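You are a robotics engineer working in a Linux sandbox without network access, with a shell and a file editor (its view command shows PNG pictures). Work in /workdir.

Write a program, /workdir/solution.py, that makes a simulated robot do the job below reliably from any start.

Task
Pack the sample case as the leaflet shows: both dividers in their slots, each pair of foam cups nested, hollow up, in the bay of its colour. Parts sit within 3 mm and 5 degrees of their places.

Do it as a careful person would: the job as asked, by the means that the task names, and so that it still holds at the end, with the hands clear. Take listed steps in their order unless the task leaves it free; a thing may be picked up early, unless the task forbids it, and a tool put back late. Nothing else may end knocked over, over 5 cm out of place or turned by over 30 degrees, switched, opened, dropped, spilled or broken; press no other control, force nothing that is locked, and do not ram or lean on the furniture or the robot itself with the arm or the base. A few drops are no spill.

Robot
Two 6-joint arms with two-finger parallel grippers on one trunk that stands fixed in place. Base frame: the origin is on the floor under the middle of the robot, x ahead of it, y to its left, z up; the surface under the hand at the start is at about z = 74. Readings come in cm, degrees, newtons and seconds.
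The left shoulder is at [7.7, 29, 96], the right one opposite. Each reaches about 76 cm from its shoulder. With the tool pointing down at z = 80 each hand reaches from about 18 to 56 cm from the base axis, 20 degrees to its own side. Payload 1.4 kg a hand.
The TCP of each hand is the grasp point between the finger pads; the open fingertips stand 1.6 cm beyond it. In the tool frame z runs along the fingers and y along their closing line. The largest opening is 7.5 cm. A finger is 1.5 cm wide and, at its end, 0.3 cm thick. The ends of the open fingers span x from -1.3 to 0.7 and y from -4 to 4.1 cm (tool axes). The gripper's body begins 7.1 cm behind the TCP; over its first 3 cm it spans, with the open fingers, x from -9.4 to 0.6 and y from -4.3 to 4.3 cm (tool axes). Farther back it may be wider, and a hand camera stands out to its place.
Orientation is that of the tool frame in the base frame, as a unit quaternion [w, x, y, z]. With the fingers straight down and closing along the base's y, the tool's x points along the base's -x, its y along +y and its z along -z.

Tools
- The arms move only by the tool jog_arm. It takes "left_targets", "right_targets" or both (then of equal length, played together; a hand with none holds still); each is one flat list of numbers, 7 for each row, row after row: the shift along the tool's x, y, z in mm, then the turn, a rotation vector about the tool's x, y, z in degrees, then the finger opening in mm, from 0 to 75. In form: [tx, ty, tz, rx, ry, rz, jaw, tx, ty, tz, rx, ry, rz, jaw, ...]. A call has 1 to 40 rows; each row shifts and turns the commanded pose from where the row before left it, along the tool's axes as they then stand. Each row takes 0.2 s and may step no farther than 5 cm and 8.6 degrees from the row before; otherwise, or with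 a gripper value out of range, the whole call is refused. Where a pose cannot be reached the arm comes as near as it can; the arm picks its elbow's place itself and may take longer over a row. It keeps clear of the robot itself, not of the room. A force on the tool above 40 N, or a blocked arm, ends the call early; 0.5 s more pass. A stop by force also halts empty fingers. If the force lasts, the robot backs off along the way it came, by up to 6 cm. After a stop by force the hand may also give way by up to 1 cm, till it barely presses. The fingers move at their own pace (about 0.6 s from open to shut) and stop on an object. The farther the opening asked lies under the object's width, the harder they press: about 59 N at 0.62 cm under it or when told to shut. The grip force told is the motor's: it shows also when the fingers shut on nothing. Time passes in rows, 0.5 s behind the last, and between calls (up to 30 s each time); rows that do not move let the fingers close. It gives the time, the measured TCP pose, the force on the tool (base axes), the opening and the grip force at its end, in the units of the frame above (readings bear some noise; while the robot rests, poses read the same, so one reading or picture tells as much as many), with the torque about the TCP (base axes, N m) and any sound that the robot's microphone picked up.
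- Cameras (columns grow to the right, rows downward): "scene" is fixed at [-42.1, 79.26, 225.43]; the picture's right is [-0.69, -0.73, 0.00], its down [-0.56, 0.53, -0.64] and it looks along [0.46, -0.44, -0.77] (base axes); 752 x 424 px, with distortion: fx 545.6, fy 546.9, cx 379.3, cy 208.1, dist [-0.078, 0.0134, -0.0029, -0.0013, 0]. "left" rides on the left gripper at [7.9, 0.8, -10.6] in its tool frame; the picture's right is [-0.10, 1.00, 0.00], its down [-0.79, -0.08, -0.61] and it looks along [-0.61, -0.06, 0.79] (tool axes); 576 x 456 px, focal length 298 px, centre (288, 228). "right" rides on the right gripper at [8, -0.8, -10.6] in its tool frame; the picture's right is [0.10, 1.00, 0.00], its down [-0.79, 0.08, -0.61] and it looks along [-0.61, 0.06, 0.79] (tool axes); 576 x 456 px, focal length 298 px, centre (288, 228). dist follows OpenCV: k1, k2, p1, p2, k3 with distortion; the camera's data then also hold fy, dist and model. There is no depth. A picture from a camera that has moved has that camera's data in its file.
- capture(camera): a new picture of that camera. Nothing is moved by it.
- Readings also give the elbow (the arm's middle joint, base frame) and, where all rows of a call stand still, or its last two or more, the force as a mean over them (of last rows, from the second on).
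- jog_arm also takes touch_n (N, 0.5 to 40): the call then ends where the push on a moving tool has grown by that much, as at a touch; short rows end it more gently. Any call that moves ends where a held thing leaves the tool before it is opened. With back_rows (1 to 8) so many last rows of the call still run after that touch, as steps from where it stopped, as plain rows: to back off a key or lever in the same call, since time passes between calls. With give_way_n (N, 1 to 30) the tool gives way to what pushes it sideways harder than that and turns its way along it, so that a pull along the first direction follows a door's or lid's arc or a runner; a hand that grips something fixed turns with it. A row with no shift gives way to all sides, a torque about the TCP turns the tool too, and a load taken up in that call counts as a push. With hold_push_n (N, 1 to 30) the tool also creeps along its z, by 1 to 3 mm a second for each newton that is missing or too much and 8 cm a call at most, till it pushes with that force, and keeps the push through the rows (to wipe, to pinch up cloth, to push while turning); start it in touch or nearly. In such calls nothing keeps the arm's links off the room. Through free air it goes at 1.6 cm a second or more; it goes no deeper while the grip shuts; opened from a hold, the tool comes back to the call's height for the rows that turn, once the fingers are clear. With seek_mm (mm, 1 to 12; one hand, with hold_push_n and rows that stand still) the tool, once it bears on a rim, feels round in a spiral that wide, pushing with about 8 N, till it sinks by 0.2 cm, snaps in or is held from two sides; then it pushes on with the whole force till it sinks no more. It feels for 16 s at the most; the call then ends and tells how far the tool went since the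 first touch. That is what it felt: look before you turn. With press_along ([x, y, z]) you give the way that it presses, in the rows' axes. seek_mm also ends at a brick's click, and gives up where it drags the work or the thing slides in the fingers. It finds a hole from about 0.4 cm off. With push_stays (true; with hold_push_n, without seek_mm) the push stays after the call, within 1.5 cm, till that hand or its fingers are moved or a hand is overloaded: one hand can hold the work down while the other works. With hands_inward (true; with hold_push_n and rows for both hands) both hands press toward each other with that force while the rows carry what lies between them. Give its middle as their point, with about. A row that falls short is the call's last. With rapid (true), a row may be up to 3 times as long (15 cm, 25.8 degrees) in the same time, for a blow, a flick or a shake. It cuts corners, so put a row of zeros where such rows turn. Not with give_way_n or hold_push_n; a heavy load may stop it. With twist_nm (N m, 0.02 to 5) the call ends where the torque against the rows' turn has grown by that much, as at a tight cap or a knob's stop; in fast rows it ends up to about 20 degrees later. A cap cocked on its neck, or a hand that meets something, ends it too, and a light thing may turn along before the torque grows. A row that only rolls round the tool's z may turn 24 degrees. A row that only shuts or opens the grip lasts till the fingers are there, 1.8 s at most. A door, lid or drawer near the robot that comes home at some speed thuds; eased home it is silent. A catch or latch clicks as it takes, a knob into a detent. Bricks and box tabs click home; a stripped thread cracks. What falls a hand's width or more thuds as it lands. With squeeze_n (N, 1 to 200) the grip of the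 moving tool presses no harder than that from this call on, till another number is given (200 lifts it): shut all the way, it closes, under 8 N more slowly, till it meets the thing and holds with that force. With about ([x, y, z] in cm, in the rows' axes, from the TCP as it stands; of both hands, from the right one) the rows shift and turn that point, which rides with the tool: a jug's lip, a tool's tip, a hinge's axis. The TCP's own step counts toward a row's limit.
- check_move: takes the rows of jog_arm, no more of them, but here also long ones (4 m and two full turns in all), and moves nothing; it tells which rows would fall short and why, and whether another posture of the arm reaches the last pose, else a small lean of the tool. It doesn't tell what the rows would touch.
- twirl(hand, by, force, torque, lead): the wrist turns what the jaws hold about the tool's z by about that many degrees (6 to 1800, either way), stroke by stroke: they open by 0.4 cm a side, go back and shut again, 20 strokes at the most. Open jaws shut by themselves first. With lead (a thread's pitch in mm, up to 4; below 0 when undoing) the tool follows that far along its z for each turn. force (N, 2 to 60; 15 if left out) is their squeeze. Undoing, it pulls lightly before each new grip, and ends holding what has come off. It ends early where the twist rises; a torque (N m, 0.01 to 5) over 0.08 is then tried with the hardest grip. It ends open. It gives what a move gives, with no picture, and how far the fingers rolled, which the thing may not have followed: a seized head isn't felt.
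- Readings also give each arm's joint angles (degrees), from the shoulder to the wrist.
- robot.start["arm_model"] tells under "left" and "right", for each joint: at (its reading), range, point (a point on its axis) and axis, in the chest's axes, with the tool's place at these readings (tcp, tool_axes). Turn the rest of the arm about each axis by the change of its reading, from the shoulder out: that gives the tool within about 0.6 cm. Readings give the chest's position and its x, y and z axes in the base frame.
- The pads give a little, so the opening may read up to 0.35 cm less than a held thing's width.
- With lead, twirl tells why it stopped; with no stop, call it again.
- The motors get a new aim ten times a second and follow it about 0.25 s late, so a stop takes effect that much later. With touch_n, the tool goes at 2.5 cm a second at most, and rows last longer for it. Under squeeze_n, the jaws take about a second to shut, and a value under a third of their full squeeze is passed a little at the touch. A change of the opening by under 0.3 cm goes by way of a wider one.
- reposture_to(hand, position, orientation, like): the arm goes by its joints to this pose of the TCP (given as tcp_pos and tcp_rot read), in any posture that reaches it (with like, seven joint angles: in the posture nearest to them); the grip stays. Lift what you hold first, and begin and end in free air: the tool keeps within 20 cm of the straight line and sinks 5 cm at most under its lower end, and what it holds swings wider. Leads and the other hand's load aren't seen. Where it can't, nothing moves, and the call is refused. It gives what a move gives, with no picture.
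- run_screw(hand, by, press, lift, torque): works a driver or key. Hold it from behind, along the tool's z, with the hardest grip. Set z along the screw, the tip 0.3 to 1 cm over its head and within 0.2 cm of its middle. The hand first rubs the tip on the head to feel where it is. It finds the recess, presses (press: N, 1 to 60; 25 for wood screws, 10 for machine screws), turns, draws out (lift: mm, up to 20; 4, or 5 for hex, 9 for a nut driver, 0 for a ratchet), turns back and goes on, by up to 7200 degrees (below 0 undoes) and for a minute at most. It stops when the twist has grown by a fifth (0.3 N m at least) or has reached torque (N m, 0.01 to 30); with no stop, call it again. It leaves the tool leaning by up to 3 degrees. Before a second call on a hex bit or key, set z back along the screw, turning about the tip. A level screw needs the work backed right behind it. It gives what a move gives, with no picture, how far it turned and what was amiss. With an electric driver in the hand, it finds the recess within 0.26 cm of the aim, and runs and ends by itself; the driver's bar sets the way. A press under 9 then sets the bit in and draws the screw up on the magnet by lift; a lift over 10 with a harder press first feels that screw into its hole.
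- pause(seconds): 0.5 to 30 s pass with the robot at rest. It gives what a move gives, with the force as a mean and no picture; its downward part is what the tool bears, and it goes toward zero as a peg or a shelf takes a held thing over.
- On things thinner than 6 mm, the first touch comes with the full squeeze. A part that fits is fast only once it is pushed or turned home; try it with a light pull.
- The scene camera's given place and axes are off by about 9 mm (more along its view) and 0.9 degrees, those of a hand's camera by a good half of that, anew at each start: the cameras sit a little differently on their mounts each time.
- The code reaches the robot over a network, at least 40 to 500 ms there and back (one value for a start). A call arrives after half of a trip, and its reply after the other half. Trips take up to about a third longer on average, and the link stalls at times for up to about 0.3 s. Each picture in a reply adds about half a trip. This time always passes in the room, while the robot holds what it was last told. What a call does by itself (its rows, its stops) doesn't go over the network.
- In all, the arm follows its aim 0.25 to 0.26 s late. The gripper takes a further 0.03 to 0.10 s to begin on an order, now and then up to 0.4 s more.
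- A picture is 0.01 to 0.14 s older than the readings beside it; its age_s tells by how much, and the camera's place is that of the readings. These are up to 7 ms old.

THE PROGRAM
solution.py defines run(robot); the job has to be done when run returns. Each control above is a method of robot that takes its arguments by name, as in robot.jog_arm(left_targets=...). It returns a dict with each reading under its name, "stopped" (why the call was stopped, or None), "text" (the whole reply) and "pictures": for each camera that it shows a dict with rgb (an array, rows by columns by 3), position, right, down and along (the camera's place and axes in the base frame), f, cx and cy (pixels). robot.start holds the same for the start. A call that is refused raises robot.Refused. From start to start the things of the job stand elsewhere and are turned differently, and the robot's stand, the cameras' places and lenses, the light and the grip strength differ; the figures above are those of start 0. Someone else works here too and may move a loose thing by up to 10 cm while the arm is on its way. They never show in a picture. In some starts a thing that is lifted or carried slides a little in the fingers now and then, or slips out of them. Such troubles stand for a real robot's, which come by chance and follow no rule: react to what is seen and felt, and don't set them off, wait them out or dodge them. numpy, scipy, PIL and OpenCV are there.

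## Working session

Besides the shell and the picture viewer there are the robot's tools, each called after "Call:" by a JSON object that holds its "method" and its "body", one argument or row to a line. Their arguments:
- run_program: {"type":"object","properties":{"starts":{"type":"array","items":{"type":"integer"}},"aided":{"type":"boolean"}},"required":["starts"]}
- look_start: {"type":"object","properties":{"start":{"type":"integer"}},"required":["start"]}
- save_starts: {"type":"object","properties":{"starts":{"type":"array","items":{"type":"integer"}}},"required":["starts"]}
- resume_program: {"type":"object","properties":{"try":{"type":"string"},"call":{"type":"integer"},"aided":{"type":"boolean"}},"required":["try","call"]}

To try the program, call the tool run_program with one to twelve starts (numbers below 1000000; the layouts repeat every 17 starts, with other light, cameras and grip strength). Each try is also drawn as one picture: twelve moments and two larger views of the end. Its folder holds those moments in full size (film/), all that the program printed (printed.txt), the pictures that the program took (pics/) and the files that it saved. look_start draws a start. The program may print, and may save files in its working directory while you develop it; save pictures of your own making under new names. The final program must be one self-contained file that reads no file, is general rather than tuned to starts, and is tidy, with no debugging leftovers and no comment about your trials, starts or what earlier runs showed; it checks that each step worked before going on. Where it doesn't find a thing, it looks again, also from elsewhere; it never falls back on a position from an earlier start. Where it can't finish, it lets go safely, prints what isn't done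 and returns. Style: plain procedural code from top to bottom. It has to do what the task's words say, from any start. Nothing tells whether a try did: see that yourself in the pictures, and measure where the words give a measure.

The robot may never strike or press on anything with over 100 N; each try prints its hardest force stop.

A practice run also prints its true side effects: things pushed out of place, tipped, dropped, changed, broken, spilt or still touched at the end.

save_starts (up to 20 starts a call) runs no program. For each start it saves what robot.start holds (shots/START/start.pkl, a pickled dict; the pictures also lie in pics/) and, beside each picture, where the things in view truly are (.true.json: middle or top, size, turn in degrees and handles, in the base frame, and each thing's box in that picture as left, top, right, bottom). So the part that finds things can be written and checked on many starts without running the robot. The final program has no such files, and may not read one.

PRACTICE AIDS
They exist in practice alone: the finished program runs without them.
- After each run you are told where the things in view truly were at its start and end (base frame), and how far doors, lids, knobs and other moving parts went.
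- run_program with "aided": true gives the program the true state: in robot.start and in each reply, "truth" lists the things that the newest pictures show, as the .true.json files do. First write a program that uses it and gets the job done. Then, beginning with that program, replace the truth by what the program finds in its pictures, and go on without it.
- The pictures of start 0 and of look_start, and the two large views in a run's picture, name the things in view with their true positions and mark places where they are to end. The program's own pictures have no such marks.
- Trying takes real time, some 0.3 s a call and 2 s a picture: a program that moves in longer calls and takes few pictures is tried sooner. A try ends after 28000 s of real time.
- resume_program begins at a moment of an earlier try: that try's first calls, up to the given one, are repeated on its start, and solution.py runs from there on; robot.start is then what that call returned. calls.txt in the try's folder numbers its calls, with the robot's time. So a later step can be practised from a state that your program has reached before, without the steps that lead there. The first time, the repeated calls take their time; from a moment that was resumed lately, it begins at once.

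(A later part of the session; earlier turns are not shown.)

Call:
{"method": "run_program", "body": {
  "starts": [20,56,40,24,51,52,53,54,59,61,64,65],
  "aided": true
}}

```text
start 20: the program ran to its end; ended at 1113 s after 718 calls; force stops 0; side effects: none; picture: runs/022_start20/film.png
truly, at the start (base frame, cm): slotted divider middle [36.2, 10.5, 77.0], turned -90.0 degrees; slotted divider middle [32.7, 10.5, 77.0], turned -90.0 degrees; foam cup middle [54.0, 30.5, 76.6], turned -90.0 degrees; foam cup middle [40.0, -9.5, 76.6], turned -10.0 degrees; foam cup middle [56.7, -31.5, 76.6], turned 46.0 degrees; foam cup middle [35.0, 50.1, 76.6], turned -153.0 degrees; foam cup middle [54.0, -9.5, 76.6], turned 4.0 degrees; foam cup middle [40.0, 30.5, 76.6], turned 84.0 degrees; foam cup middle [50.8, 52.6, 76.6], turned -84.0 degrees; foam cup middle [40.4, -27.6, 76.6], turned 89.0 degrees; sample case board middle [47.0, 10.5, 75.1], turned -90.0 degrees; sample case middle [51.0, 10.5, 77.3], turned -90.0 degrees
truly, at the end (base frame, cm): slotted divider middle [50.9, 10.7, 77.4], turned -90.0 degrees; slotted divider middle [50.9, 10.6, 77.4], turned 0.0 degrees; foam cup middle [56.8, 16.3, 77.6], turned -90.0 degrees; foam cup middle [56.7, 16.3, 77.0], turned 90.0 degrees; foam cup middle [56.8, 4.7, 77.0], turned 91.0 degrees; foam cup middle [56.7, 4.8, 77.6], turned 90.0 degrees; foam cup middle [45.2, 16.3, 77.6], turned 90.0 degrees; foam cup middle [45.2, 16.4, 77.0], turned 90.0 degrees; foam cup middle [45.2, 4.9, 77.0], turned -90.0 degrees; foam cup middle [45.2, 4.8, 77.6], turned 90.0 degrees; sample case middle [50.9, 10.6, 77.3], turned -90.0 degrees; sample case board middle [47.0, 10.5, 75.1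], turned -90.0 degrees; sample case leaflet middle [75.7, 21.1, 87.3], turned -89.0 degrees
Trouble: the yellow divider is not in the fingers
Trouble: the fingers do not get to the pink cup
The case is packed.

start 56: the program ran to its end; ended at 678 s after 533 calls; force stops 0; side effects: none; picture: runs/022_start56/film.png
truly, at the start (base frame, cm): slotted divider middle [21.2, 5.5, 77.0], turned -90.0 degrees; slotted divider middle [17.7, 5.5, 77.0], turned -90.0 degrees; foam cup middle [39.0, 25.5, 76.6], turned -90.0 degrees; foam cup middle [25.0, -14.5, 76.6], turned -10.0 degrees; foam cup middle [42.1, -30.1, 76.6], turned 178.0 degrees; foam cup middle [22.8, 41.8, 76.6], turned -14.0 degrees; foam cup middle [39.7, -17.6, 76.6], turned 103.0 degrees; foam cup middle [25.0, 25.5, 76.6], turned 84.0 degrees; foam cup middle [46.4, 38.9, 76.6], turned 113.0 degrees; foam cup middle [20.3, -34.2, 76.6], turned -37.0 degrees; sample case middle [36.0, 5.5, 77.3], turned -90.0 degrees; sample case board middle [32.0, 5.5, 75.1], turned -90.0 degrees; sample case leaflet middle [61.7, -4.0, 87.3], turned -95.0 degrees
truly, at the end (base frame, cm): slotted divider middle [36.0, 5.5, 77.4], turned -90.0 degrees; slotted divider middle [36.1, 5.5, 77.4], turned 0.0 degrees; foam cup middle [41.8, 11.3, 77.6], turned -90.0 degrees; foam cup middle [41.8, 11.3, 77.0], turned -90.0 degrees; foam cup middle [41.8, -0.2, 77.0], turned -90.0 degrees; foam cup middle [41.8, -0.2, 77.6], turned -90.0 degrees; foam cup middle [30.3, 11.4, 77.6], turned 90.0 degrees; foam cup middle [30.3, 11.4, 77.0], turned 90.0 degrees; foam cup middle [30.4, -0.4, 77.0], turned 90.0 degrees; foam cup middle [30.4, -0.4, 77.6], turned 90.0 degrees;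 sample case middle [36.0, 5.5, 77.3], turned -90.0 degrees; sample case board middle [32.0, 5.5, 75.1], turned -90.0 degrees; sample case leaflet middle [61.7, -4.0, 87.3], turned -95.0 degrees
The case is packed.

start 40: the program ran to its end; ended at 1008 s after 713 calls; force stops 0; side effects: none; picture: runs/022_start40/film.png
truly, at the start (base frame, cm): slotted divider middle [26.2, 0.5, 77.0], turned -90.0 degrees; slotted divider middle [22.7, 0.5, 77.0], turned -90.0 degrees; foam cup middle [44.8, 26.7, 76.6], turned -59.0 degrees; foam cup middle [30.0, -19.5, 76.6], turned -10.0 degrees; foam cup middle [48.9, -33.3, 76.6], turned 117.0 degrees; foam cup middle [24.0, 35.0, 76.6], turned 127.0 degrees; foam cup middle [44.0, -19.5, 76.6], turned 4.0 degrees; foam cup middle [30.0, 20.5, 76.6], turned 84.0 degrees; foam cup middle [41.0, 44.4, 76.4], turned 88.0 degrees; foam cup middle [30.2, -37.5, 76.6], turned 73.0 degrees; sample case middle [41.0, 0.5, 77.3], turned -90.0 degrees; sample case board middle [37.0, 0.5, 75.1], turned -90.0 degrees; sample case leaflet middle [69.6, -7.6, 87.3], turned -94.0 degrees
truly, at the end (base frame, cm): slotted divider middle [41.0, 0.5, 77.4], turned -90.0 degrees; slotted divider middle [40.9, 0.6, 77.4], turned -180.0 degrees; foam cup middle [46.9, 6.4, 77.6], turned -89.0 degrees; foam cup middle [46.9, 6.4, 77.0], turned -89.0 degrees; foam cup middle [46.7, -5.2, 77.6], turned -90.0 degrees; foam cup middle [46.8, -5.1, 77.0], turned -90.0 degrees; foam cup middle [35.1, 6.3, 77.0], turned 88.0 degrees; foam cup middle [35.1, 6.3, 77.6], turned 90.0 degrees; foam cup middle [35.2, -5.2, 77.6], turned -90.0 degrees; sample case middle [41.0, 0.5, 77.3], turned -90.0 degrees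; sample case board middle [37.0, 0.5, 75.1], turned -90.0 degrees; sample case leaflet middle [69.6, -7.6, 87.3], turned -94.0 degrees
The case is packed.

start 24: the program ran to its end; ended at 911 s after 654 calls; force stops 0; side effects: none; picture: runs/022_start24/film.png
truly, at the start (base frame, cm): slotted divider middle [26.2, 5.5, 77.0], turned -90.0 degrees; slotted divider middle [22.7, 5.5, 77.0], turned -90.0 degrees; foam cup middle [45.2, 29.0, 76.6], turned -37.0 degrees; foam cup middle [30.0, -14.5, 76.6], turned -10.0 degrees; foam cup middle [48.4, -34.8, 76.6], turned 95.0 degrees; foam cup middle [28.7, 40.7, 76.6], turned 141.0 degrees; foam cup middle [47.2, -15.4, 76.6], turned -1.0 degrees; foam cup middle [30.0, 25.5, 76.6], turned 84.0 degrees; foam cup middle [48.7, 43.2, 76.6], turned 9.0 degrees; foam cup middle [22.4, -27.5, 76.6], turned -173.0 degrees; sample case middle [41.0, 5.5, 77.3], turned -90.0 degrees; sample case board middle [37.0, 5.5, 75.1], turned -90.0 degrees; sample case leaflet middle [70.0, 3.6, 87.3], turned -79.0 degrees
truly, at the end (base frame, cm): slotted divider middle [41.2, 5.6, 77.4], turned -90.0 degrees; slotted divider middle [41.2, 5.5, 77.4], turned 0.0 degrees; foam cup middle [47.1, 11.2, 77.6], turned -90.0 degrees; foam cup middle [47.1, 11.2, 77.0], turned -90.0 degrees; foam cup middle [47.0, -0.3, 77.0], turned 90.0 degrees; foam cup middle [47.1, -0.3, 77.6], turned -90.0 degrees; foam cup middle [35.4, 11.1, 77.0], turned 90.0 degrees; foam cup middle [35.4, 11.2, 77.7], turned 91.0 degrees; foam cup middle [35.4, -0.3, 77.0], turned -89.0 degrees; foam cup middle [35.4, -0.3, 77.6], turned -90.0 degrees; sample case middle [41.2, 5.5, 77.3], turned -90.0 degrees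; sample case board middle [37.0, 5.5, 75.1], turned -90.0 degrees; sample case leaflet middle [70.0, 3.6, 87.3], turned -79.0 degrees
Trouble: the fingers do not get to the white cup
The case is packed.

start 51: the program ran to its end; ended at 704 s after 551 calls; force stops 0; side effects: none; picture: runs/022_start51/film.png
truly, at the start (base frame, cm): slotted divider middle [31.2, -4.5, 77.0], turned -90.0 degrees; slotted divider middle [27.7, -4.5, 77.0], turned -90.0 degrees; foam cup middle [49.1, 20.0, 76.6], turned 113.0 degrees; foam cup middle [33.1, -23.6, 76.6], turned 96.0 degrees; foam cup middle [52.4, -46.6, 76.6], turned -177.0 degrees; foam cup middle [34.4, 39.7, 76.3], turned 89.0 degrees; foam cup middle [49.0, -24.5, 76.6], turned 4.0 degrees; foam cup middle [28.3, 22.9, 76.6], turned -103.0 degrees; foam cup middle [52.3, 36.9, 76.6], turned -85.0 degrees; foam cup middle [32.1, -38.7, 76.6], turned -110.0 degrees; sample case board middle [42.0, -4.5, 75.1], turned -90.0 degrees; sample case middle [46.0, -4.5, 77.3], turned -90.0 degrees; sample case leaflet middle [75.1, -13.5, 87.3], turned -87.0 degrees
truly, at the end (base frame, cm): slotted divider middle [46.0, -4.5, 77.4], turned -90.0 degrees; slotted divider middle [46.0, -4.4, 77.4], turned 180.0 degrees; foam cup middle [51.9, 1.4, 77.0], turned 90.0 degrees; foam cup middle [51.9, 1.4, 77.6], turned 90.0 degrees; foam cup middle [51.8, -10.3, 77.6], turned -90.0 degrees; foam cup middle [51.8, -10.3, 77.0], turned -90.0 degrees; foam cup middle [40.2, 1.4, 77.0], turned 89.0 degrees; foam cup middle [40.2, 1.4, 77.6], turned -90.0 degrees; foam cup middle [40.2, -10.3, 77.0], turned -90.0 degrees; foam cup middle [40.2, -10.3, 77.6], turned -90.0 degrees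; sample case middle [46.0, -4.5, 77.3], turned -90.0 degrees; sample case board middle [42.0, -4.5, 75.1], turned -90.0 degrees; sample case leaflet middle [75.1, -13.5, 87.3], turned -87.0 degrees
The case is packed.

start 52: the program ran to its end; ended at 827 s after 595 calls; force stops 0; side effects: none; picture: runs/022_start52/film.png
truly, at the start (base frame, cm): slotted divider middle [26.2, -9.5, 77.0], turned -90.0 degrees; slotted divider middle [22.7, -9.5, 77.0], turned -90.0 degrees; foam cup middle [44.0, 10.5, 76.6], turned -90.0 degrees; foam cup middle [28.8, -36.2, 76.6], turned -57.0 degrees; foam cup middle [47.6, -47.2, 76.6], turned -154.0 degrees; foam cup middle [28.2, 25.6, 76.6], turned -144.0 degrees; foam cup middle [44.0, -29.5, 76.6], turned 4.0 degrees; foam cup middle [30.0, 10.5, 76.6], turned 84.0 degrees; foam cup middle [47.2, 29.9, 76.6], turned -157.0 degrees; foam cup middle [28.6, -53.6, 76.3], turned 158.0 degrees; sample case middle [41.0, -9.5, 77.3], turned -90.0 degrees; sample case board middle [37.0, -9.5, 75.1], turned -90.0 degrees; sample case leaflet middle [70.0, -16.1, 87.3], turned -86.0 degrees
truly, at the end (base frame, cm): slotted divider middle [41.0, -9.5, 77.4], turned -90.0 degrees; slotted divider middle [40.9, -9.5, 77.4], turned -180.0 degrees; foam cup middle [46.8, -3.7, 77.0], turned -90.0 degrees; foam cup middle [46.8, -3.9, 77.7], turned 90.0 degrees; foam cup middle [46.7, -15.3, 77.6], turned -89.0 degrees; foam cup middle [46.7, -15.3, 77.0], turned -89.0 degrees; foam cup middle [35.2, -3.7, 77.0], turned 89.0 degrees; foam cup middle [35.2, -3.7, 77.7], turned 91.0 degrees; foam cup middle [35.3, -15.3, 77.0], turned -90.0 degrees; foam cup middle [35.3, -15.3, 77.6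], turned -90.0 degrees; sample case middle [41.0, -9.5, 77.3], turned -90.0 degrees; sample case board middle [37.0, -9.5, 75.1], turned -90.0 degrees; sample case leaflet middle [70.0, -16.1, 87.3], turned -86.0 degrees
Trouble: the white cup is not where it was
Trouble: the case is not where it was
Trouble: the case is not where it was
The case is packed.

start 53: the program ran to its end; ended at 632 s after 527 calls; force stops 0; side effects: none; picture: runs/022_start53/film.png
truly, at the start (base frame, cm): slotted divider middle [26.2, 10.5, 77.0], turned -90.0 degrees; slotted divider middle [22.7, 10.5, 77.0], turned -90.0 degrees; foam cup middle [44.0, 30.5, 76.6], turned -90.0 degrees; foam cup middle [30.0, -9.5, 76.6], turned -10.0 degrees; foam cup middle [48.8, -28.0, 76.6], turned 171.0 degrees; foam cup middle [26.3, 47.9, 76.6], turned 20.0 degrees; foam cup middle [50.1, -14.9, 76.6], turned -172.0 degrees; foam cup middle [28.3, 32.9, 76.6], turned 156.0 degrees; foam cup middle [47.4, 46.6, 76.6], turned -155.0 degrees; foam cup middle [28.7, -31.9, 76.6], turned -169.0 degrees; sample case middle [41.0, 10.5, 77.3], turned -90.0 degrees; sample case board middle [37.0, 10.5, 75.1], turned -90.0 degrees
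truly, at the end (base frame, cm): slotted divider middle [41.1, 10.6, 77.4], turned -90.0 degrees; slotted divider middle [41.1, 10.6, 77.4], turned 0.0 degrees; foam cup middle [46.9, 16.3, 77.6], turned -90.0 degrees; foam cup middle [46.8, 16.3, 77.0], turned -90.0 degrees; foam cup middle [46.8, 4.8, 77.0], turned -89.0 degrees; foam cup middle [46.8, 4.8, 77.6], turned -90.0 degrees; foam cup middle [35.2, 16.2, 77.0], turned -90.0 degrees; foam cup middle [35.3, 16.2, 77.6], turned 90.0 degrees; foam cup middle [35.2, 4.8, 77.0], turned 91.0 degrees; foam cup middle [35.1, 4.8, 77.6], turned 90.0 degrees; sample case middle [41.0, 10.5, 77.3], turned -90.0 degrees; sample case board middle [37.0, 10.5, 75.1], turned -90.0 degrees; sample case leaflet middle [70.1, 3.4, 87.3], turned -83.0 degrees
The case is packed.

start 54: the program ran to its end; ended at 645 s after 538 calls; force stops 0; side effects: none; picture: runs/022_start54/film.png
truly, at the start (base frame, cm): slotted divider middle [36.2, 10.5, 77.0], turned -90.0 degrees; slotted divider middle [32.7, 10.5, 77.0], turned -90.0 degrees; foam cup middle [54.0, 30.5, 76.6], turned -90.0 degrees; foam cup middle [40.0, -9.5, 76.6], turned -10.0 degrees; foam cup middle [56.7, -31.5, 76.6], turned 46.0 degrees; foam cup middle [35.0, 50.1, 76.6], turned -153.0 degrees; foam cup middle [54.0, -9.5, 76.6], turned 4.0 degrees; foam cup middle [40.0, 30.5, 76.6], turned 84.0 degrees; foam cup middle [50.8, 52.6, 76.6], turned -84.0 degrees; foam cup middle [40.4, -27.6, 76.6], turned 89.0 degrees
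truly, at the end (base frame, cm): slotted divider middle [51.0, 10.5, 77.4], turned -90.0 degrees; slotted divider middle [51.1, 10.5, 77.4], turned 0.0 degrees; foam cup middle [56.8, 16.3, 77.6], turned -90.0 degrees; foam cup middle [56.8, 16.3, 77.0], turned 90.0 degrees; foam cup middle [56.8, 4.8, 77.0], turned 90.0 degrees; foam cup middle [56.8, 4.8, 77.6], turned 90.0 degrees; foam cup middle [45.2, 16.3, 77.6], turned 90.0 degrees; foam cup middle [45.1, 16.3, 77.0], turned 90.0 degrees; foam cup middle [45.2, 4.6, 77.0], turned -90.0 degrees; foam cup middle [45.2, 4.7, 77.6], turned 90.0 degrees; sample case middle [51.0, 10.5, 77.3], turned -90.0 degrees; sample case board middle [47.0, 10.5, 75.1], turned -90.0 degrees; sample case leaflet middle [75.7, 21.1, 87.3], turned -89.0 degrees
The case is packed.

start 59: the program ran to its end; ended at 745 s after 565 calls; force stops 0; side effects: none; picture: runs/022_start59/film.png
truly, at the start (base frame, cm): slotted divider middle [31.2, -9.5, 77.0], turned -90.0 degrees; slotted divider middle [27.7, -9.5, 77.0], turned -90.0 degrees; foam cup middle [51.2, 10.2, 76.6], turned -90.0 degrees; foam cup middle [35.0, -29.5, 76.6], turned -10.0 degrees; foam cup middle [55.0, -48.3, 76.6], turned -134.0 degrees; foam cup middle [32.5, 26.0, 76.6], turned 129.0 degrees; foam cup middle [49.0, -29.5, 76.6], turned 4.0 degrees; foam cup middle [35.0, 10.5, 76.6], turned 84.0 degrees; foam cup middle [54.1, 23.8, 76.6], turned 121.0 degrees; foam cup middle [28.7, -46.6, 76.6], turned 26.0 degrees; sample case board middle [42.0, -9.5, 75.1], turned -90.0 degrees; sample case middle [46.0, -9.5, 77.3], turned -90.0 degrees
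truly, at the end (base frame, cm): slotted divider middle [46.1, -9.6, 77.4], turned -90.0 degrees; slotted divider middle [46.0, -9.5, 77.4], turned -180.0 degrees; foam cup middle [51.9, -3.7, 77.6], turned -90.0 degrees; foam cup middle [51.9, -3.7, 77.0], turned -90.0 degrees; foam cup middle [51.8, -15.2, 77.0], turned -90.0 degrees; foam cup middle [51.9, -15.1, 77.7], turned 89.0 degrees; foam cup middle [40.2, -3.8, 77.0], turned 90.0 degrees; foam cup middle [40.1, -3.7, 77.6], turned 90.0 degrees; foam cup middle [40.3, -15.4, 77.6], turned 90.0 degrees; foam cup middle [40.3, -15.4, 77.0], turned 90.0 degrees; sample case middle [46.0, -9.5, 77.3], turned -90.0 degrees; sample case board middle [42.0, -9.5, 75.1], turned -90.0 degrees; sample case leaflet middle [73.7, -7.2, 87.3], turned -97.0 degrees
Trouble: the yellow divider does not go into its slots
The case is packed.

start 61: the program ran to its end; ended at 765 s after 550 calls; force stops 0; side effects: none; picture: runs/022_start61/film.png
truly, at the start (base frame, cm): slotted divider middle [26.2, -9.5, 77.0], turned -90.0 degrees; slotted divider middle [22.7, -9.5, 77.0], turned -90.0 degrees; foam cup middle [44.0, 10.5, 76.6], turned -90.0 degrees; foam cup middle [35.7, -30.6, 76.6], turned -110.0 degrees; foam cup middle [44.6, -49.5, 76.6], turned 12.0 degrees; foam cup middle [26.9, 30.7, 76.6], turned 43.0 degrees; foam cup middle [49.3, -31.3, 76.6], turned 6.0 degrees; foam cup middle [27.5, 11.3, 76.6], turned -151.0 degrees; foam cup middle [46.3, 24.0, 76.6], turned 47.0 degrees; foam cup middle [29.4, -53.5, 76.4], turned -103.0 degrees; sample case middle [41.0, -9.5, 77.3], turned -90.0 degrees; sample case board middle [37.0, -9.5, 75.1], turned -90.0 degrees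; sample case leaflet middle [71.3, -9.1, 87.3], turned -74.0 degrees
truly, at the end (base frame, cm): slotted divider middle [41.0, -9.5, 77.4], turned -90.0 degrees; slotted divider middle [41.0, -9.6, 77.4], turned 180.0 degrees; foam cup middle [46.7, -3.7, 77.0], turned -90.0 degrees; foam cup middle [46.7, -3.7, 77.6], turned -90.0 degrees; foam cup middle [46.8, -15.2, 77.0], turned 90.0 degrees; foam cup middle [46.8, -15.3, 77.6], turned 90.0 degrees; foam cup middle [35.3, -3.9, 77.0], turned 90.0 degrees; foam cup middle [35.2, -3.9, 77.6], turned -90.0 degrees; foam cup middle [35.2, -15.2, 77.6], turned 90.0 degrees; foam cup middle [35.2, -15.2, 77.0], turned 89.0 degrees; sample case middle [41.0, -9.5, 77.3], turned -90.0 degrees; sample case board middle [37.0, -9.5, 75.1], turned -90.0 degrees; sample case leaflet middle [71.3, -9.1, 87.3], turned -74.0 degrees
Trouble: the white cup is not where it was
The case is packed.

start 64: the program ran to its end; ended at 675 s after 547 calls; force stops 0; side effects: none; picture: runs/022_start64/film.png
truly, at the start (base frame, cm): slotted divider middle [31.2, 5.5, 77.0], turned -90.0 degrees; slotted divider middle [27.7, 5.5, 77.0], turned -90.0 degrees; foam cup middle [49.0, 25.5, 76.6], turned -90.0 degrees; foam cup middle [35.0, -14.5, 76.6], turned -10.0 degrees; foam cup middle [54.8, -35.6, 76.6], turned 102.0 degrees; foam cup middle [29.4, 38.4, 76.6], turned 85.0 degrees; foam cup middle [49.0, -14.5, 76.6], turned 4.0 degrees; foam cup middle [35.0, 25.5, 76.6], turned 84.0 degrees; foam cup middle [54.1, 44.7, 76.6], turned -24.0 degrees; foam cup middle [39.8, -29.1, 76.6], turned -102.0 degrees; sample case board middle [42.0, 5.5, 75.1], turned -90.0 degrees; sample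 case middle [46.0, 5.5, 77.3], turned -90.0 degrees
truly, at the end (base frame, cm): slotted divider middle [46.0, 5.6, 77.4], turned -90.0 degrees; slotted divider middle [46.1, 5.5, 77.4], turned 0.0 degrees; foam cup middle [51.7, 11.3, 77.6], turned -90.0 degrees; foam cup middle [51.7, 11.3, 77.0], turned -90.0 degrees; foam cup middle [51.8, -0.3, 77.0], turned 90.0 degrees; foam cup middle [51.8, -0.3, 77.6], turned -90.0 degrees; foam cup middle [40.3, 11.3, 77.6], turned 90.0 degrees; foam cup middle [40.4, 11.4, 77.0], turned 90.0 degrees; foam cup middle [40.2, -0.3, 77.0], turned -90.0 degrees; foam cup middle [40.2, -0.4, 77.6], turned -90.0 degrees; sample case middle [46.0, 5.5, 77.3], turned -90.0 degrees; sample case board middle [42.0, 5.5, 75.1], turned -90.0 degrees; sample case leaflet middle [75.9, 6.8, 87.3], turned -101.0 degrees
The case is packed.

start 65: the program ran to its end; ended at 720 s after 558 calls; force stops 0; side effects: none; picture: runs/022_start65/film.png
truly, at the start (base frame, cm): slotted divider middle [21.2, 5.5, 77.0], turned -90.0 degrees; slotted divider middle [17.7, 5.5, 77.0], turned -90.0 degrees; foam cup middle [41.0, 25.5, 76.6], turned 150.0 degrees; foam cup middle [25.0, -14.5, 76.6], turned -10.0 degrees; foam cup middle [47.4, -33.4, 76.6], turned -78.0 degrees; foam cup middle [21.1, 48.2, 76.6], turned 12.0 degrees; foam cup middle [41.1, -17.1, 76.6], turned 96.0 degrees; foam cup middle [25.0, 25.5, 76.6], turned 84.0 degrees; foam cup middle [42.2, 41.6, 76.6], turned -37.0 degrees; foam cup middle [21.5, -32.5, 76.6], turned 135.0 degrees; sample case middle [36.0, 5.5, 77.3], turned -90.0 degrees; sample case board middle [32.0, 5.5, 75.1], turned -90.0 degrees; sample case leaflet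 middle [64.0, -3.2, 87.3], turned -80.0 degrees
truly, at the end (base frame, cm): slotted divider middle [36.1, 5.5, 77.4], turned -90.0 degrees; slotted divider middle [36.0, 5.5, 77.4], turned 180.0 degrees; foam cup middle [41.9, 11.4, 77.6], turned 90.0 degrees; foam cup middle [41.9, 11.3, 77.0], turned -90.0 degrees; foam cup middle [41.8, -0.3, 77.0], turned -89.0 degrees; foam cup middle [41.9, -0.3, 77.7], turned -90.0 degrees; foam cup middle [30.1, 11.3, 77.6], turned 91.0 degrees; foam cup middle [30.1, 11.4, 77.0], turned 90.0 degrees; foam cup middle [30.3, -0.3, 77.6], turned -92.0 degrees; sample case middle [36.0, 5.5, 77.3], turned -90.0 degrees; sample case board middle [32.0, 5.5, 75.1], turned -90.0 degrees; sample case leaflet middle [64.0, -3.2, 87.3], turned -80.0 degrees
Trouble: the fingers did not shut on the white cup as they should
The case is packed.
```

```bash
cd /workdir/runs; grep -h "^platform" 022_*/log.txt; for r in 022_start20 022_start59; do echo == $r; grep -n -B22 -A14 "TROUBLE.*yellow" $r/log.txt | grep -v "   case\|^.*\[view" | cut -c1-190; done
```

```text
platform -0.16 238 0.9 [32.02 15.15 34.28] 50.92
platform -0.55 260 0.91 [30.46  9.23 35.14] 40.69
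platform -1.22 264 0.92 [35.26 11.38 33.21] 39.94
platform 0.38 261 0.92 [32.45 15.75 34.66] 46.42
platform 0.05 269 0.92 [30.52  9.49 36.79] 41.35
platform -1.21 275 0.92 [32.6   7.15 36.39] 39.93
platform -0.2 250 0.92 [31.93 15.63 33.72] 50.93
platform 1.29 267 0.95 [31.86 14.71 33.57] 37.4
platform -1.08 277 0.93 [31.9   7.1  36.27] 45.14
platform 0.04 243 0.91 [31.98 15.23 33.43] 41.25
platform -0.83 267 0.92 [35.44 12.36 33.82] 45.22
platform 0.17 292 1.0 [31.5   6.16 36.35] 36.24
== 022_start20
100-   held blue [-0.01  0.02 -0.03  0.07 -0.18  0.15] 110 0.83 True 1 width 0.28
101-   at 1.8 miss 0.15 [ 0.05  0.11  0.08  0.22 -0.07 -0.02] tool [-0.03 -0.04  0.1   0.39 -0.06 -0.07]
106-   held blue [-0.01  0.01  0.02  0.06  0.04 -0.24] 101 0.92 True 1 width 0.28
107-   at 0 miss 0.14 [0.07 0.1  0.02 0.27 0.21 0.07] tool [ 0.03  0.04  0.01  0.22  0.06 -0.21]
110-   measured blue divider [(np.int64(77), np.float64(0.9))]
111-INSPECT blue divider 0 True [0.09 0.1 ] [ 0.1   0.1  -0.   -0.    0.09 -0.02]
112-move yellow divider left 0.27 1.5
114-   resting yellow [-0.1   0.   -0.01  0.   -0.    0.02] 90 1.0 True
116-   resting yellow [ 0.02  0.   -0.01 -0.01 -0.    0.13] 66 0.87 True
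117-   at grip [ 0.06  0.01  0.03  0.24 -0.19 -0.01] 0.29
119-   held yellow [-0.01 -0.09 -0.   -0.    0.    0.14] 14 0.61 False 1 width 0.0
120:TROUBLE the yellow divider is not in the fingers
123-INSPECT blue divider 0 True [-0.05 -0.05] [0. 0. 0. 0. 0. 0.]
124-   noticed beige 0.31 [54.16 -9.33 -0.13] 0.0
125-   noticed black 0.06 [53.86 30.66  0.06] 0.01
127-   noticed beige 0.44 [39.64 30.73 -0.  ] 0.01
128-   noticed pink 0.29 [34.59 50.35  0.04] 0.03
129-   noticed yellow [32.83 11.03  2.3 ] 90.27 0.0
130-move yellow divider left 0.5 1.5
132-   resting yellow [-0.21 -0.94  0.06  0.11  7.32 -0.09] 80 0.71 True
134-   resting yellow [-0.15 -0.22  0.07  0.19 -0.02  0.77] 95 0.97 True
== 022_start59
145-   held yellow [ 0.03  0.05 -0.02 -0.12  0.13 -0.13] 164 0.91 True 1 width 0.24
146-   at 4.85 miss 0.15 [-0.04 -0.08 -0.11 -0.07  0.17 -0.18] tool [-0.02  0.02 -0.05 -0.05 -0.05 -0.13]
151-   held yellow [ 0.   -0.04  0.02 -0.15  0.05  0.03] 163 0.91 True 1 width 0.24
152-   at 4.85 miss 0.14 [-0.05 -0.09  0.01 -0.03  0.05 -0.18] tool [-0.05  0.03 -0.02 -0.2  -0.06 -0.06]
157-   held yellow [ 0.01  0.   -0.05  0.22 -0.11 -0.07] 163 0.91 True 1 width 0.24
158-   at 4.85 miss 0.08 [ 0.02 -0.04  0.01 -0.03 -0.11 -0.16] tool [ 0.01 -0.03 -0.04  0.2   0.04 -0.19]
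163-   held yellow [-0.05  0.02  0.05 -0.76 -3.05 -0.07] 144 0.88 True 1 width 0.27
164-   at 3.8 miss 0.58 [ 0.19  0.08  0.1   0.75 -3.49  0.27] tool [ 0.08 -0.02 -0.09 -0.03 -0.34  0.18]
165:TROUBLE the yellow divider does not go into its slots
168-   measured blue divider [(np.int64(83), np.float64(0.91))]
169-INSPECT blue divider 0 True [0.15 0.09] [-0.06 -0.15  0.19 -0.37 -0.42 -0.3 ]
170-   noticed beige 0.38 [ 48.06 -30.08  -0.14] 0.01
171-   noticed black 0.98 [50.38  9.63  0.05] 0.0
172-   deliver [0.43  inf]
175-   held yellow [-0.05  0.03  0.    0.01 -0.11  0.12] 47 0.78 True 1 width 0.25
```

```bash
cd /workdir/runs && for r in 022_*; do echo == $r; grep -n "^move\|TROUBLE\|INSPECT.*False\|unseen" $r/log.txt | cut -c1-110 | awk -F: '{printf "%s:%s | ", $1,$2} END {print ""}' | sed 's/move //g; s/ cup//g; s/ divider//g'; done
```

```text
== 022_start20
61:blue left 0.77 1.5 | 112:yellow left 0.27 1.5 | 120:TROUBLE the yellow is not in the fingers | 130:yellow left 0.5 1.5 | 192:black left 0.7 2.0 | 225:pink right 0.99 2.0 | 266:beige left 0.99 2.0 | 295:white left 0.99 2.0 | 324:black left 0.0 2.0 | 353:pink left 0.13 2.0 | 397:INSPECT pink 1 False [1.05 0.72 0.09] [ -0.28  -1.05   0.31 -11.29   3.01   6.23] | 401:INSPECT pink 1 False [1.09 0.75 0.1 ] [ -0.29  -1.09   0.32 -11.77   3.06   6.15] | 402:pink right 1.01 2.0 | 413:INSPECT pink 0 False [0.12] [-0.09  0.05  0.01  0.03 -0.39 -4.04] | 428:pink left 3.19 0.85 | 433:TROUBLE the fingers do not get to the pink | 444:pink right 3.68 0.85 | 478:pink left 0.0 2.0 | 507:beige left 0.0 2.0 | 540:white right 0.0 2.0 | 
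== 022_start24
55:blue left 0.07 1.5 | 117:yellow left 0.08 1.5 | 167:black right 0.63 2.0 | 196:pink right 0.88 2.0 | 225:beige right 0.8 2.0 | 262:white left 0.63 2.0 | 291:black left 0.0 2.0 | 328:pink left 2.27 2.0 | 361:beige left 0.33 2.0 | 394:white right 0.0 2.0 | 422:INSPECT white 1 False [0.26 0.16 0.14] [ 0.04 -0.29  0.04 -4.39  0.33  1.19] | 426:INSPECT white 1 False [0.24 0.14 0.14] [ 0.02 -0.28 -0.01 -4.36 -0.    1.  ] | 427:white right 0.05 0.85 | 438:INSPECT white 0 False [0.22] [ 0.22 -0.04 -0.08 -0.33 -0.03 -5.51] | 453:white left 3.33 0.85 | 458:TROUBLE the fingers do not get to the white | 468:white left 3.67 0.85 | 506:white left 0.4 2.0 | 
== 022_start40
55:blue left 0.07 1.5 | 105:yellow right 0.25 1.5 | 161:black right 0.63 2.0 | 198:pink left 0.63 2.0 | 235:beige right 0.63 2.0 | 264:white left 0.99 2.0 | 301:black left 0.0 2.0 | 338:pink right 0.0 2.0 | 382:INSPECT pink 1 False [0.36 0.31 0.13] [ 0.15  0.37  0.03  2.94 -0.53 -1.94] | 386:INSPECT pink 1 False [0.38 0.32 0.12] [ 0.16  0.39 -0.06  3.24 -0.7  -1.92] | 387:pink left 0.92 0.85 | 398:INSPECT pink 0 False [0.07] [ 0.06  0.03 -0.09  0.11  0.11 -5.98] | 413:pink left 3.34 0.85 | 439:pink left 0.0 2.0 | 468:beige left 0.0 2.0 | 505:white right 0.39 2.0 | 
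== 022_start51
54:blue right 0.28 1.5 | 128:yellow right 0.25 1.5 | 184:black right 0.63 2.0 | 217:pink left 0.88 2.0 | 250:beige right 0.69 2.0 | 279:white left 0.99 2.0 | 308:black right 0.88 2.0 | 337:pink right 0.14 2.0 | 366:beige right 0.32 2.0 | 399:white right 0.5 2.0 | 
== 022_start52
57:blue right 0.0 1.5 | 113:yellow right 0.01 1.5 | 163:black left 1.0 2.0 | 196:pink left 0.92 2.0 | 229:beige right 0.63 2.0 | 262:white left 0.97 2.0 | 265:TROUBLE the white is not where it was | 283:white right 0.99 2.0 | 305:TROUBLE the case is not where it was | 333:TROUBLE the case is not where it was | 368:black right 0.0 2.0 | 401:pink right 0.0 2.0 | 430:beige left 0.05 2.0 | 463:white right 0.36 2.0 | 
== 022_start53
60:blue left 0.0 1.5 | 135:yellow left 0.0 1.5 | 185:black right 0.63 2.0 | 214:pink right 0.99 2.0 | 243:beige right 0.92 2.0 | 276:white left 0.63 2.0 | 305:black left 0.0 2.0 | 334:pink left 0.01 2.0 | 367:beige left 0.0 2.0 | 400:white right 0.36 2.0 | 
== 022_start54
62:blue left 0.76 1.5 | 106:yellow left 0.28 1.5 | 162:black left 0.68 2.0 | 195:pink right 0.99 2.0 | 236:beige left 0.99 2.0 | 269:white left 0.99 2.0 | 298:black left 0.0 2.0 | 327:pink left 0.12 2.0 | 368:beige left 0.0 2.0 | 401:white right 0.0 2.0 | 
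== 022_start56
63:blue left 1.27 1.5 | 113:yellow left 7.16 1.5 | 164:black right 0.63 2.0 | 205:pink right 1.61 2.0 | 238:beige left 1.0 2.0 | 267:white left 1.13 2.0 | 296:black left 0.0 2.0 | 329:pink left 0.53 2.0 | 366:beige right 0.0 2.0 | 395:white right 0.51 2.0 | 
== 022_start59
61:blue right 0.03 1.5 | 124:yellow right 0.06 1.5 | 165:TROUBLE the yellow does not go into its slots | 208:black right 0.63 2.0 | 237:pink right 0.92 2.0 | 274:beige right 0.63 2.0 | 315:white right 0.99 2.0 | 348:black left 0.0 2.0 | 377:pink right 0.0 2.0 | 418:beige left 0.0 2.0 | 447:white left 0.0 2.0 | 
== 022_start61
71:blue right 0.0 1.5 | 133:yellow right 0.0 1.5 | 201:black left 1.0 2.0 | 238:pink right 0.92 2.0 | 271:beige right 0.63 2.0 | 304:white right 0.99 2.0 | 333:black right 0.0 2.0 | 366:pink left 0.0 2.0 | 395:beige left 0.0 2.0 | 424:white left 0.0 2.0 | 427:TROUBLE the white is not where it was | 448:white right 0.07 2.0 | 
== 022_start64
61:blue left 0.25 1.5 | 105:yellow left 0.25 1.5 | 149:black right 0.63 2.0 | 181:INSPECT black 0 False [0.26] [ 0.19  0.17  0.01 -0.02  0.05  0.37] | 185:INSPECT black 0 False [0.31] [ 0.22  0.15 -0.05 -1.31  0.09  0.36] | 186:black right 2.4 0.85 | 212:pink right 0.96 2.0 | 245:beige right 0.99 2.0 | 274:white left 0.92 2.0 | 303:black left 0.0 2.0 | 336:pink left 0.0 2.0 | 365:beige left 0.0 2.0 | 394:white right 0.0 2.0 | 
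== 022_start65
66:blue right 1.8 1.5 | 123:yellow right 8.47 1.5 | 180:black right 0.63 2.0 | 209:pink right 0.63 2.0 | 242:beige left 0.99 2.0 | 271:white left 0.63 2.0 | 304:black left 0.46 2.0 | 333:pink left 0.25 2.0 | 362:beige right 0.0 2.0 | 391:white right 1.25 2.0 | 397:TROUBLE the fingers did not shut on the white as they should | 415:white right 1.35 2.0 | 
```

```bash
cd /workdir/runs && p(){ echo "== $1"; sed -n "$2p" $1/log.txt | grep -v "^\[view\|   case\|fallen\|noticed" | cut -c1-170; }; p 022_start20 353,478; p 022_start24 394,470; p 022_start40 338,400
```

```text
== 022_start20
move pink cup left 0.13 2.0
   resting pink [ 0.13  0.05 -0.02 -0.03  0.19 -0.03] 129 0.88 True
   resting pink [ 0.07 -0.09 -0.01 -0.01 -0.04 -0.13] 130 0.92 True
   at grip [-0.01  0.03 -0.03  0.04 -0.02 -0.37] 0.18
   held pink [ 0.07 -0.04 -0.04 -0.34 -0.8  -5.07] 118 0.93 True 1 width 0.18
   deliver [ inf 0.78]
   held pink [-0.06  0.01  0.01 -0.5   0.06  0.04] 121 0.92 True 1 width 0.18
   held pink [-0.    0.03 -0.01 -0.2   0.06 -0.01] 116 0.91 True 1 width 0.18
   at 4.34 miss 0.13 [ 0.08  0.07  0.11  0.06 -0.27  0.11] tool [ 0.02  0.04  0.06  0.09 -0.12  0.02]
   held pink [ 0.01  0.01  0.03 -0.08 -0.08 -0.03] 106 0.96 True 1 width 0.18
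   at 0.7 miss 0.13 [-0.07 -0.1  -0.03 -0.01  0.49 -0.13] tool [-0.04 -0.   -0.01  0.05  0.44 -0.07]
   held pink [ 0.01 -0.02 -0.03 -0.08 -0.11 -0.08] 107 0.97 True 1 width 0.18
   at 0 miss 0.1 [-0.02 -0.09 -0.08 -0.23 -0.05 -0.15] tool [ 0.01 -0.05 -0.01 -0.03 -0.14 -0.08]
   held pink [-0.    0.01  0.04 -0.13  0.13 -0.  ] 109 0.99 True 1 width 0.18
   at 0 miss 0.11 [ 0.08  0.03  0.07  0.01 -0.04  0.23] tool [ 0.03 -0.04  0.03  0.05  0.12  0.09]
   held pink [-0.    0.01 -0.02 -0.22 -0.04 -0.01] 109 0.99 True 1 width 0.18
   at 0 miss 0.11 [-0.05 -0.08 -0.03 -0.2  -0.12 -0.18] tool [-0.03 -0.02 -0.   -0.08 -0.05 -0.15]
   held pink [ 0.   -0.02 -0.01 -0.02 -0.06  0.02] 109 0.99 True 1 width 0.18
   at 0 miss 0.12 [-0.04  0.1  -0.07  0.2  -0.11  0.17] tool [-0.04  0.06 -0.07  0.26 -0.09  0.22]
   held pink [ 0.01 -0.    0.04  0.05  0.08  0.04] 110 1.0 True 1 width 0.18
   at 0 miss 0.16 [-0.07 -0.12  0.07 -0.06 -0.04 -0.2 ] tool [-0.01  0.06  0.01 -0.22  0.05 -0.04]
   release [-0.06 -0.1   0.06 -0.06 -0.04 -0.2 ] lift 0.34 gap 0.37 az [-0.73  0.68]
   measured pink cup [(np.int64(122), np.float64(0.98))]
INSPECT pink cup 1 False [1.05 0.72 0.09] [ -0.28  -1.05   0.31 -11.29   3.01   6.23]
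   measured pink cup [(np.int64(134), np.float64(1.0))]
INSPECT pink cup 1 False [1.09 0.75 0.1 ] [ -0.29  -1.09   0.32 -11.77   3.06   6.15]
move pink cup right 1.01 2.0
   resting pink [ 0.   -0.18 -0.01  0.19  0.14 -0.13] 116 0.98 True
   resting pink [ 0.05 -0.06  0.12  0.06 -0.09 -0.05] 116 1.0 True
   at grip [-0.04 -0.03 -0.3  -0.09  0.03  0.19] 0.24
   held pink [-0.    0.03 -0.18  0.72  0.7   1.54] 111 0.95 True 1 width 0.24
   measured pink cup [(np.int64(131), np.float64(0.89))]
INSPECT pink cup 0 False [0.12] [-0.09  0.05  0.01  0.03 -0.39 -4.04]
   deliver []
   deliver [1.03  inf  inf  inf  inf  inf 0.75 1.15  inf  inf  inf  inf  inf 1.13 3.    inf  inf  inf  inf  inf  inf  inf  inf  inf]
   held pink [ 0.05  0.02 -0.03  0.4   0.07  0.04] 112 0.96 True 1 width 0.24
   held pink [ 0.   -0.01  0.02  0.   -0.08 -0.02] 111 0.95 True 1 width 0.24
   at 5.46 miss 0.05 [-0.01 -0.05  0.02 -0.04 -0.08  0.04] tool [-0.01 -0.05  0.04  0.02 -0.03  0.07]
   held pink [-0.01 -0.02 -0.   -0.03  0.14  0.05] 112 0.96 True 1 width 0.24
   at 0.7 miss 0.08 [ 0.05 -0.06  0.05  0.06 -0.12  0.01] tool [ 0.04 -0.05  0.04 -0.07 -0.2  -0.02]
   held pink [ 0.03  0.04  0.02 -0.02  0.04 -0.09] 112 0.96 True 1 width 0.24
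   at 0 miss 0.12 [-0.07  0.06 -0.08  0.08 -0.01  0.18] tool [-0.08 -0.01 -0.09  0.07 -0.    0.07]
   release [-0.07  0.04 -0.09  0.08 -0.01  0.18] lift 0.18 gap 2.94 az [-0.8  -0.59]
move pink cup left 3.19 0.85
   resting pink [-0.05  0.06  0.01  0.05  0.31  0.  ] 117 0.91 True
   resting pink [-0.03 -0.07  0.    0.03  0.04 -0.11] 112 0.93 True
TROUBLE the fingers do not get to the pink cup
INSPECT yellow divider 0 True [-0.05 -0.05] [0. 0. 0. 0. 0. 0.]
   measured black cup [(np.int64(114), np.float64(0.93))]
INSPECT black cup 1 True [0.06 0.09 0.06] [ 0.02 -0.1   0.   -0.43 -0.3  -0.69]
   measured beige cup [(np.int64(127), np.float64(1.0))]
INSPECT beige cup 0 True [0.02] [0.   0.04 0.03 0.78 0.35 0.13]
   measured white cup [(np.int64(108), np.float64(1.0))]
INSPECT white cup 0 True [0.06] [ 0.03  0.05 -0.06 -0.03  0.28  0.27]
move pink cup right 3.68 0.85
   resting pink [ 0.39 -0.14 -0.09  0.49  0.11  2.22] 110 0.94 True
   resting pink [-0.01 -0.03  0.02  0.02  0.08 -0.01] 107 0.93 True
   at grip [-0.12  0.01 -0.06 -0.21  0.52  0.04] 0.16
   held pink [-0.13 -0.02  0.37  6.   -1.07 -0.73] 108 0.92 True 1 width 0.16
   held pink [-0.02 -0.    0.03  0.52 -0.1   0.02] 113 0.92 True 1 width 0.16
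   at 0.7 miss 0.22 [-0.17 -0.06 -0.17  0.26  0.01 -0.07] tool [-0.04 -0.03 -0.09 -0.09  0.   -0.03]
   held pink [-0.05 -0.04 -0.    0.06 -0.02  0.07] 111 0.9 True 1 width 0.16
   at 0.7 miss 0.16 [ 0.1   0.06  0.16  0.05 -0.39  0.14] tool [ 0.07  0.01  0.05 -0.13 -0.27  0.26]
   held pink [ 0.03  0.02 -0.02  0.27  0.1  -0.19] 107 0.91 True 1 width 0.16
   at 0 miss 0.15 [-0.07 -0.05 -0.15 -0.06 -0.15  0.32] tool [-0.03 -0.03 -0.1   0.02  0.13  0.09]
   held pink [ 0.03 -0.02  0.03  0.16 -0.14  0.01] 113 0.92 True 1 width 0.16
   at 0 miss 0.14 [ 0.07  0.05  0.16  0.23 -0.1  -0.14] tool [ 0.01  0.04  0.05 -0.01 -0.08 -0.18]
   held pink [-0.01  0.02 -0.02  0.02  0.09 -0.05] 111 0.9 True 1 width 0.16
   at 0 miss 0.04 [-0.   -0.    0.02 -0.13 -0.26  0.1 ] tool [-0.02  0.03  0.01 -0.07 -0.14  0.12]
   release [-0.02  0.    0.01 -0.13 -0.26  0.1 ] lift 0.18 gap 0.38 az [-0.62 -0.79]
   measured pink cup [(np.int64(122), np.float64(0.9))]
INSPECT pink cup 0 True [0.07] [ 0.07  0.03 -0.11  0.16 -0.03  1.32]
move pink cup left 0.0 2.0
== 022_start24
move white cup right 0.0 2.0
   resting white [-0.1   0.78  0.56  0.21  0.59 -0.37] 139 0.95 True
   resting white [ 0.02 -0.01  0.   -0.05 -0.01 -0.09] 139 0.95 True
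   at grip [ 0.    0.11 -0.06 -0.22  0.11 -0.07] 0.19
   held white [ 0.08  0.01 -0.12  0.46 -0.47 -0.06] 123 0.98 True 1 width 0.19
   deliver [inf  0.]
   held white [ 0.09 -0.08 -0.07 -0.27 -0.04 -0.01] 122 0.98 True 1 width 0.19
   held white [-0.01 -0.02 -0.06 -0.01  0.02 -0.05] 121 0.97 True 1 width 0.19
   at 4.33 miss 0.12 [ 0.03  0.07  0.14  0.   -0.07  0.08] tool [ 0.04  0.05  0.15 -0.03 -0.05  0.04]
   held white [-0.02  0.    0.05 -0.13 -0.06 -0.13] 104 0.98 True 1 width 0.19
   at 0.7 miss 0.04 [-0.01 -0.    0.02  0.06 -0.14  0.13] tool [-0.03 -0.04  0.    0.06  0.06  0.  ]
   held white [ 0.01  0.03  0.02 -0.11  0.13  0.01] 106 1.0 True 1 width 0.19
   at 0 miss 0.07 [ 0.04 -0.   -0.07 -0.01  0.02 -0.08] tool [ 0.04 -0.01 -0.06 -0.12 -0.02 -0.11]
   release [ 0.04  0.   -0.06 -0.01  0.02 -0.08] lift 0.56 gap 0.42 az [-0.75 -0.67]
   measured white cup [(np.int64(119), np.float64(1.0))]
INSPECT white cup 1 False [0.26 0.16 0.14] [ 0.04 -0.29  0.04 -4.39  0.33  1.19]
   measured white cup [(np.int64(133), np.float64(1.0))]
INSPECT white cup 1 False [0.24 0.14 0.14] [ 0.02 -0.28 -0.01 -4.36 -0.    1.  ]
move white cup right 0.05 0.85
   resting white [ 0.06 -0.22 -0.01 -0.07  0.31 -0.16] 118 1.0 True
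   resting white [-0.07  0.08 -0.03 -0.08  0.02  0.08] 120 1.0 True
   at grip [-0.   -0.01 -0.08 -0.09 -0.05  0.13] 0.2
   held white [-0.03 -0.06 -0.09 -0.75  0.19  0.45] 120 0.97 True 1 width 0.2
   measured white cup [(np.int64(134), np.float64(1.0))]
INSPECT white cup 0 False [0.22] [ 0.22 -0.04 -0.08 -0.33 -0.03 -5.51]
   deliver []
   deliver [0.99 2.51  inf  inf  inf  inf  inf  inf  inf  inf  inf  inf  inf 1.02 0.99 1.27 0.99 2.8  1.28  inf  inf  inf  inf  inf]
   held white [-0.08  0.03  0.07 -0.98  0.2  -0.12] 122 0.97 True 1 width 0.2
   held white [ 0.05  0.07  0.03 -0.06  0.1  -0.02] 119 0.94 True 1 width 0.2
   at 5.46 miss 0.16 [-0.15  0.01  0.02  0.31  0.26  0.21] tool [-0.02 -0.03 -0.02  0.35  0.14  0.15]
   held white [-0.07 -0.03 -0.01  0.08 -0.12 -0.01] 115 0.91 True 1 width 0.2
   at 0.7 miss 0.1 [ 0.05  0.04  0.11  0.3  -0.13 -0.03] tool [-0.03 -0.    0.09  0.27  0.03  0.02]
   held white [ 0.01  0.04  0.04  0.01  0.01 -0.01] 119 0.94 True 1 width 0.2
   at 0 miss 0.17 [-0.06  0.13  0.03 -0.16  0.02  0.18] tool [-0.01  0.13  0.06 -0.14  0.02  0.17]
   release [-0.05  0.16  0.04 -0.16  0.02  0.18] lift 0.18 gap 3.29 az [ 0.63 -0.78]
move white cup left 3.33 0.85
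   resting white [-0.08  0.05  0.    0.14 -0.17 -0.03] 108 0.94 True
   resting white [-0.07 -0.07 -0.05  0.02  0.04 -0.13] 93 0.91 True
TROUBLE the fingers do not get to the white cup
INSPECT yellow divider 0 True [-0.05 -0.05] [0. 0. 0. 0. 0. 0.]
   measured black cup [(np.int64(112), np.float64(0.91))]
INSPECT black cup 1 True [0.1  0.11 0.08] [ 0.06 -0.12  0.02 -0.86  0.08 -0.49]
   measured pink cup [(np.int64(136), np.float64(1.0))]
INSPECT pink cup 1 True [0.08 0.09 0.05] [ 0.1  -0.05 -0.13 -0.55 -0.59  0.06]
   measured beige cup [(np.int64(115), np.float64(1.0))]
INSPECT beige cup 1 True [0.05 0.06 0.13] [ 0.07  0.05 -0.01  1.86 -0.27  1.06]
move white cup left 3.67 0.85
   resting white [ 0.01 -0.13  0.05  0.33  0.74  1.53] 100 0.96 True
== 022_start40
move pink cup right 0.0 2.0
   resting pink [ 0.07  0.17  0.33 -0.23  0.2   0.08] 133 0.9 True
   resting pink [ 0.04 -0.03  0.05  0.02 -0.02  0.17] 132 0.92 True
   at grip [-0.   -0.   -0.01  0.11  0.14  0.04] 0.25
   held pink [-0.07 -0.05 -0.09 -0.21  0.54  1.86] 114 0.97 True 1 width 0.25
   deliver [ 0. inf]
   held pink [-0.06 -0.   -0.01  0.31  0.05  0.03] 112 0.95 True 1 width 0.25
   held pink [-0.01  0.01  0.03  0.09 -0.   -0.15] 101 0.86 True 1 width 0.25
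   at 4.27 miss 0.2 [ 0.08 -0.07 -0.23 -0.05  0.14 -0.27] tool [ 0.03  0.   -0.19  0.12  0.06 -0.28]
   held pink [ 0.04  0.01 -0.    0.15 -0.11  0.1 ] 97 0.97 True 1 width 0.25
   at 0.7 miss 0.14 [ 0.12  0.    0.04  0.   -0.08 -0.17] tool [ 0.03  0.03  0.01 -0.03 -0.06 -0.08]
   held pink [-0.05  0.01  0.    0.07  0.19 -0.07] 99 1.0 True 1 width 0.25
   at 0 miss 0.16 [-0.1   0.08 -0.12  0.09  0.47  0.43] tool [ 0.02 -0.07 -0.05 -0.01  0.26  0.04]
   held pink [ 0.01 -0.01 -0.01  0.04  0.04  0.11] 99 1.0 True 1 width 0.25
   at 0 miss 0.14 [-0.08  0.08 -0.07  0.14  0.36  0.42] tool [ 0.03 -0.   -0.02  0.1   0.23  0.4 ]
   held pink [-0.01 -0.    0.02  0.01  0.07 -0.03] 100 1.0 True 1 width 0.25
   at 0 miss 0.17 [ 0.02 -0.17 -0.04 -0.19  0.03 -0.07] tool [-0.04 -0.03 -0.01 -0.23 -0.02  0.02]
   held pink [-0.02  0.   -0.02  0.05 -0.1   0.11] 97 0.97 True 1 width 0.25
   at 0 miss 0.16 [ 0.12 -0.02  0.08  0.13 -0.16 -0.41] tool [ 0.03  0.03  0.04  0.18 -0.12 -0.22]
   held pink [ 0.05  0.01  0.03  0.05  0.   -0.08] 101 1.0 True 1 width 0.25
   at 0 miss 0.05 [-0.01 -0.02  0.03 -0.02 -0.04 -0.21] tool [-0.01 -0.04 -0.01  0.03 -0.02 -0.25]
   release [-0.03  0.    0.03 -0.02 -0.04 -0.21] lift 0.39 gap 0.49 az [-0.82 -0.58]
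   measured pink cup [(np.int64(119), np.float64(1.0))]
INSPECT pink cup 1 False [0.36 0.31 0.13] [ 0.15  0.37  0.03  2.94 -0.53 -1.94]
   measured pink cup [(np.int64(128), np.float64(1.0))]
INSPECT pink cup 1 False [0.38 0.32 0.12] [ 0.16  0.39 -0.06  3.24 -0.7  -1.92]
move pink cup left 0.92 0.85
   resting pink [ 0.02 -0.22 -0.01 -0.25 -0.04 -0.21] 115 0.98 True
   resting pink [-0.08 -0.14  0.02 -0.04  0.01 -0.18] 112 0.98 True
   at grip [-0.05  0.08 -0.11  0.14  0.1  -0.02] 0.2
   held pink [ 0.18 -0.02 -0.09 -0.68 -0.47 -2.31] 110 0.87 True 1 width 0.2
   measured pink cup [(np.int64(127), np.float64(0.99))]
INSPECT pink cup 0 False [0.07] [ 0.06  0.03 -0.09  0.11  0.11 -5.98]
   deliver []
   deliver [0.86  inf  inf  inf  inf  inf 2.35 1.32 2.49  inf  inf 1.55 1.28 0.63 1.06  inf  inf  inf  inf 0.68 1.32 0.63  inf  inf]
```

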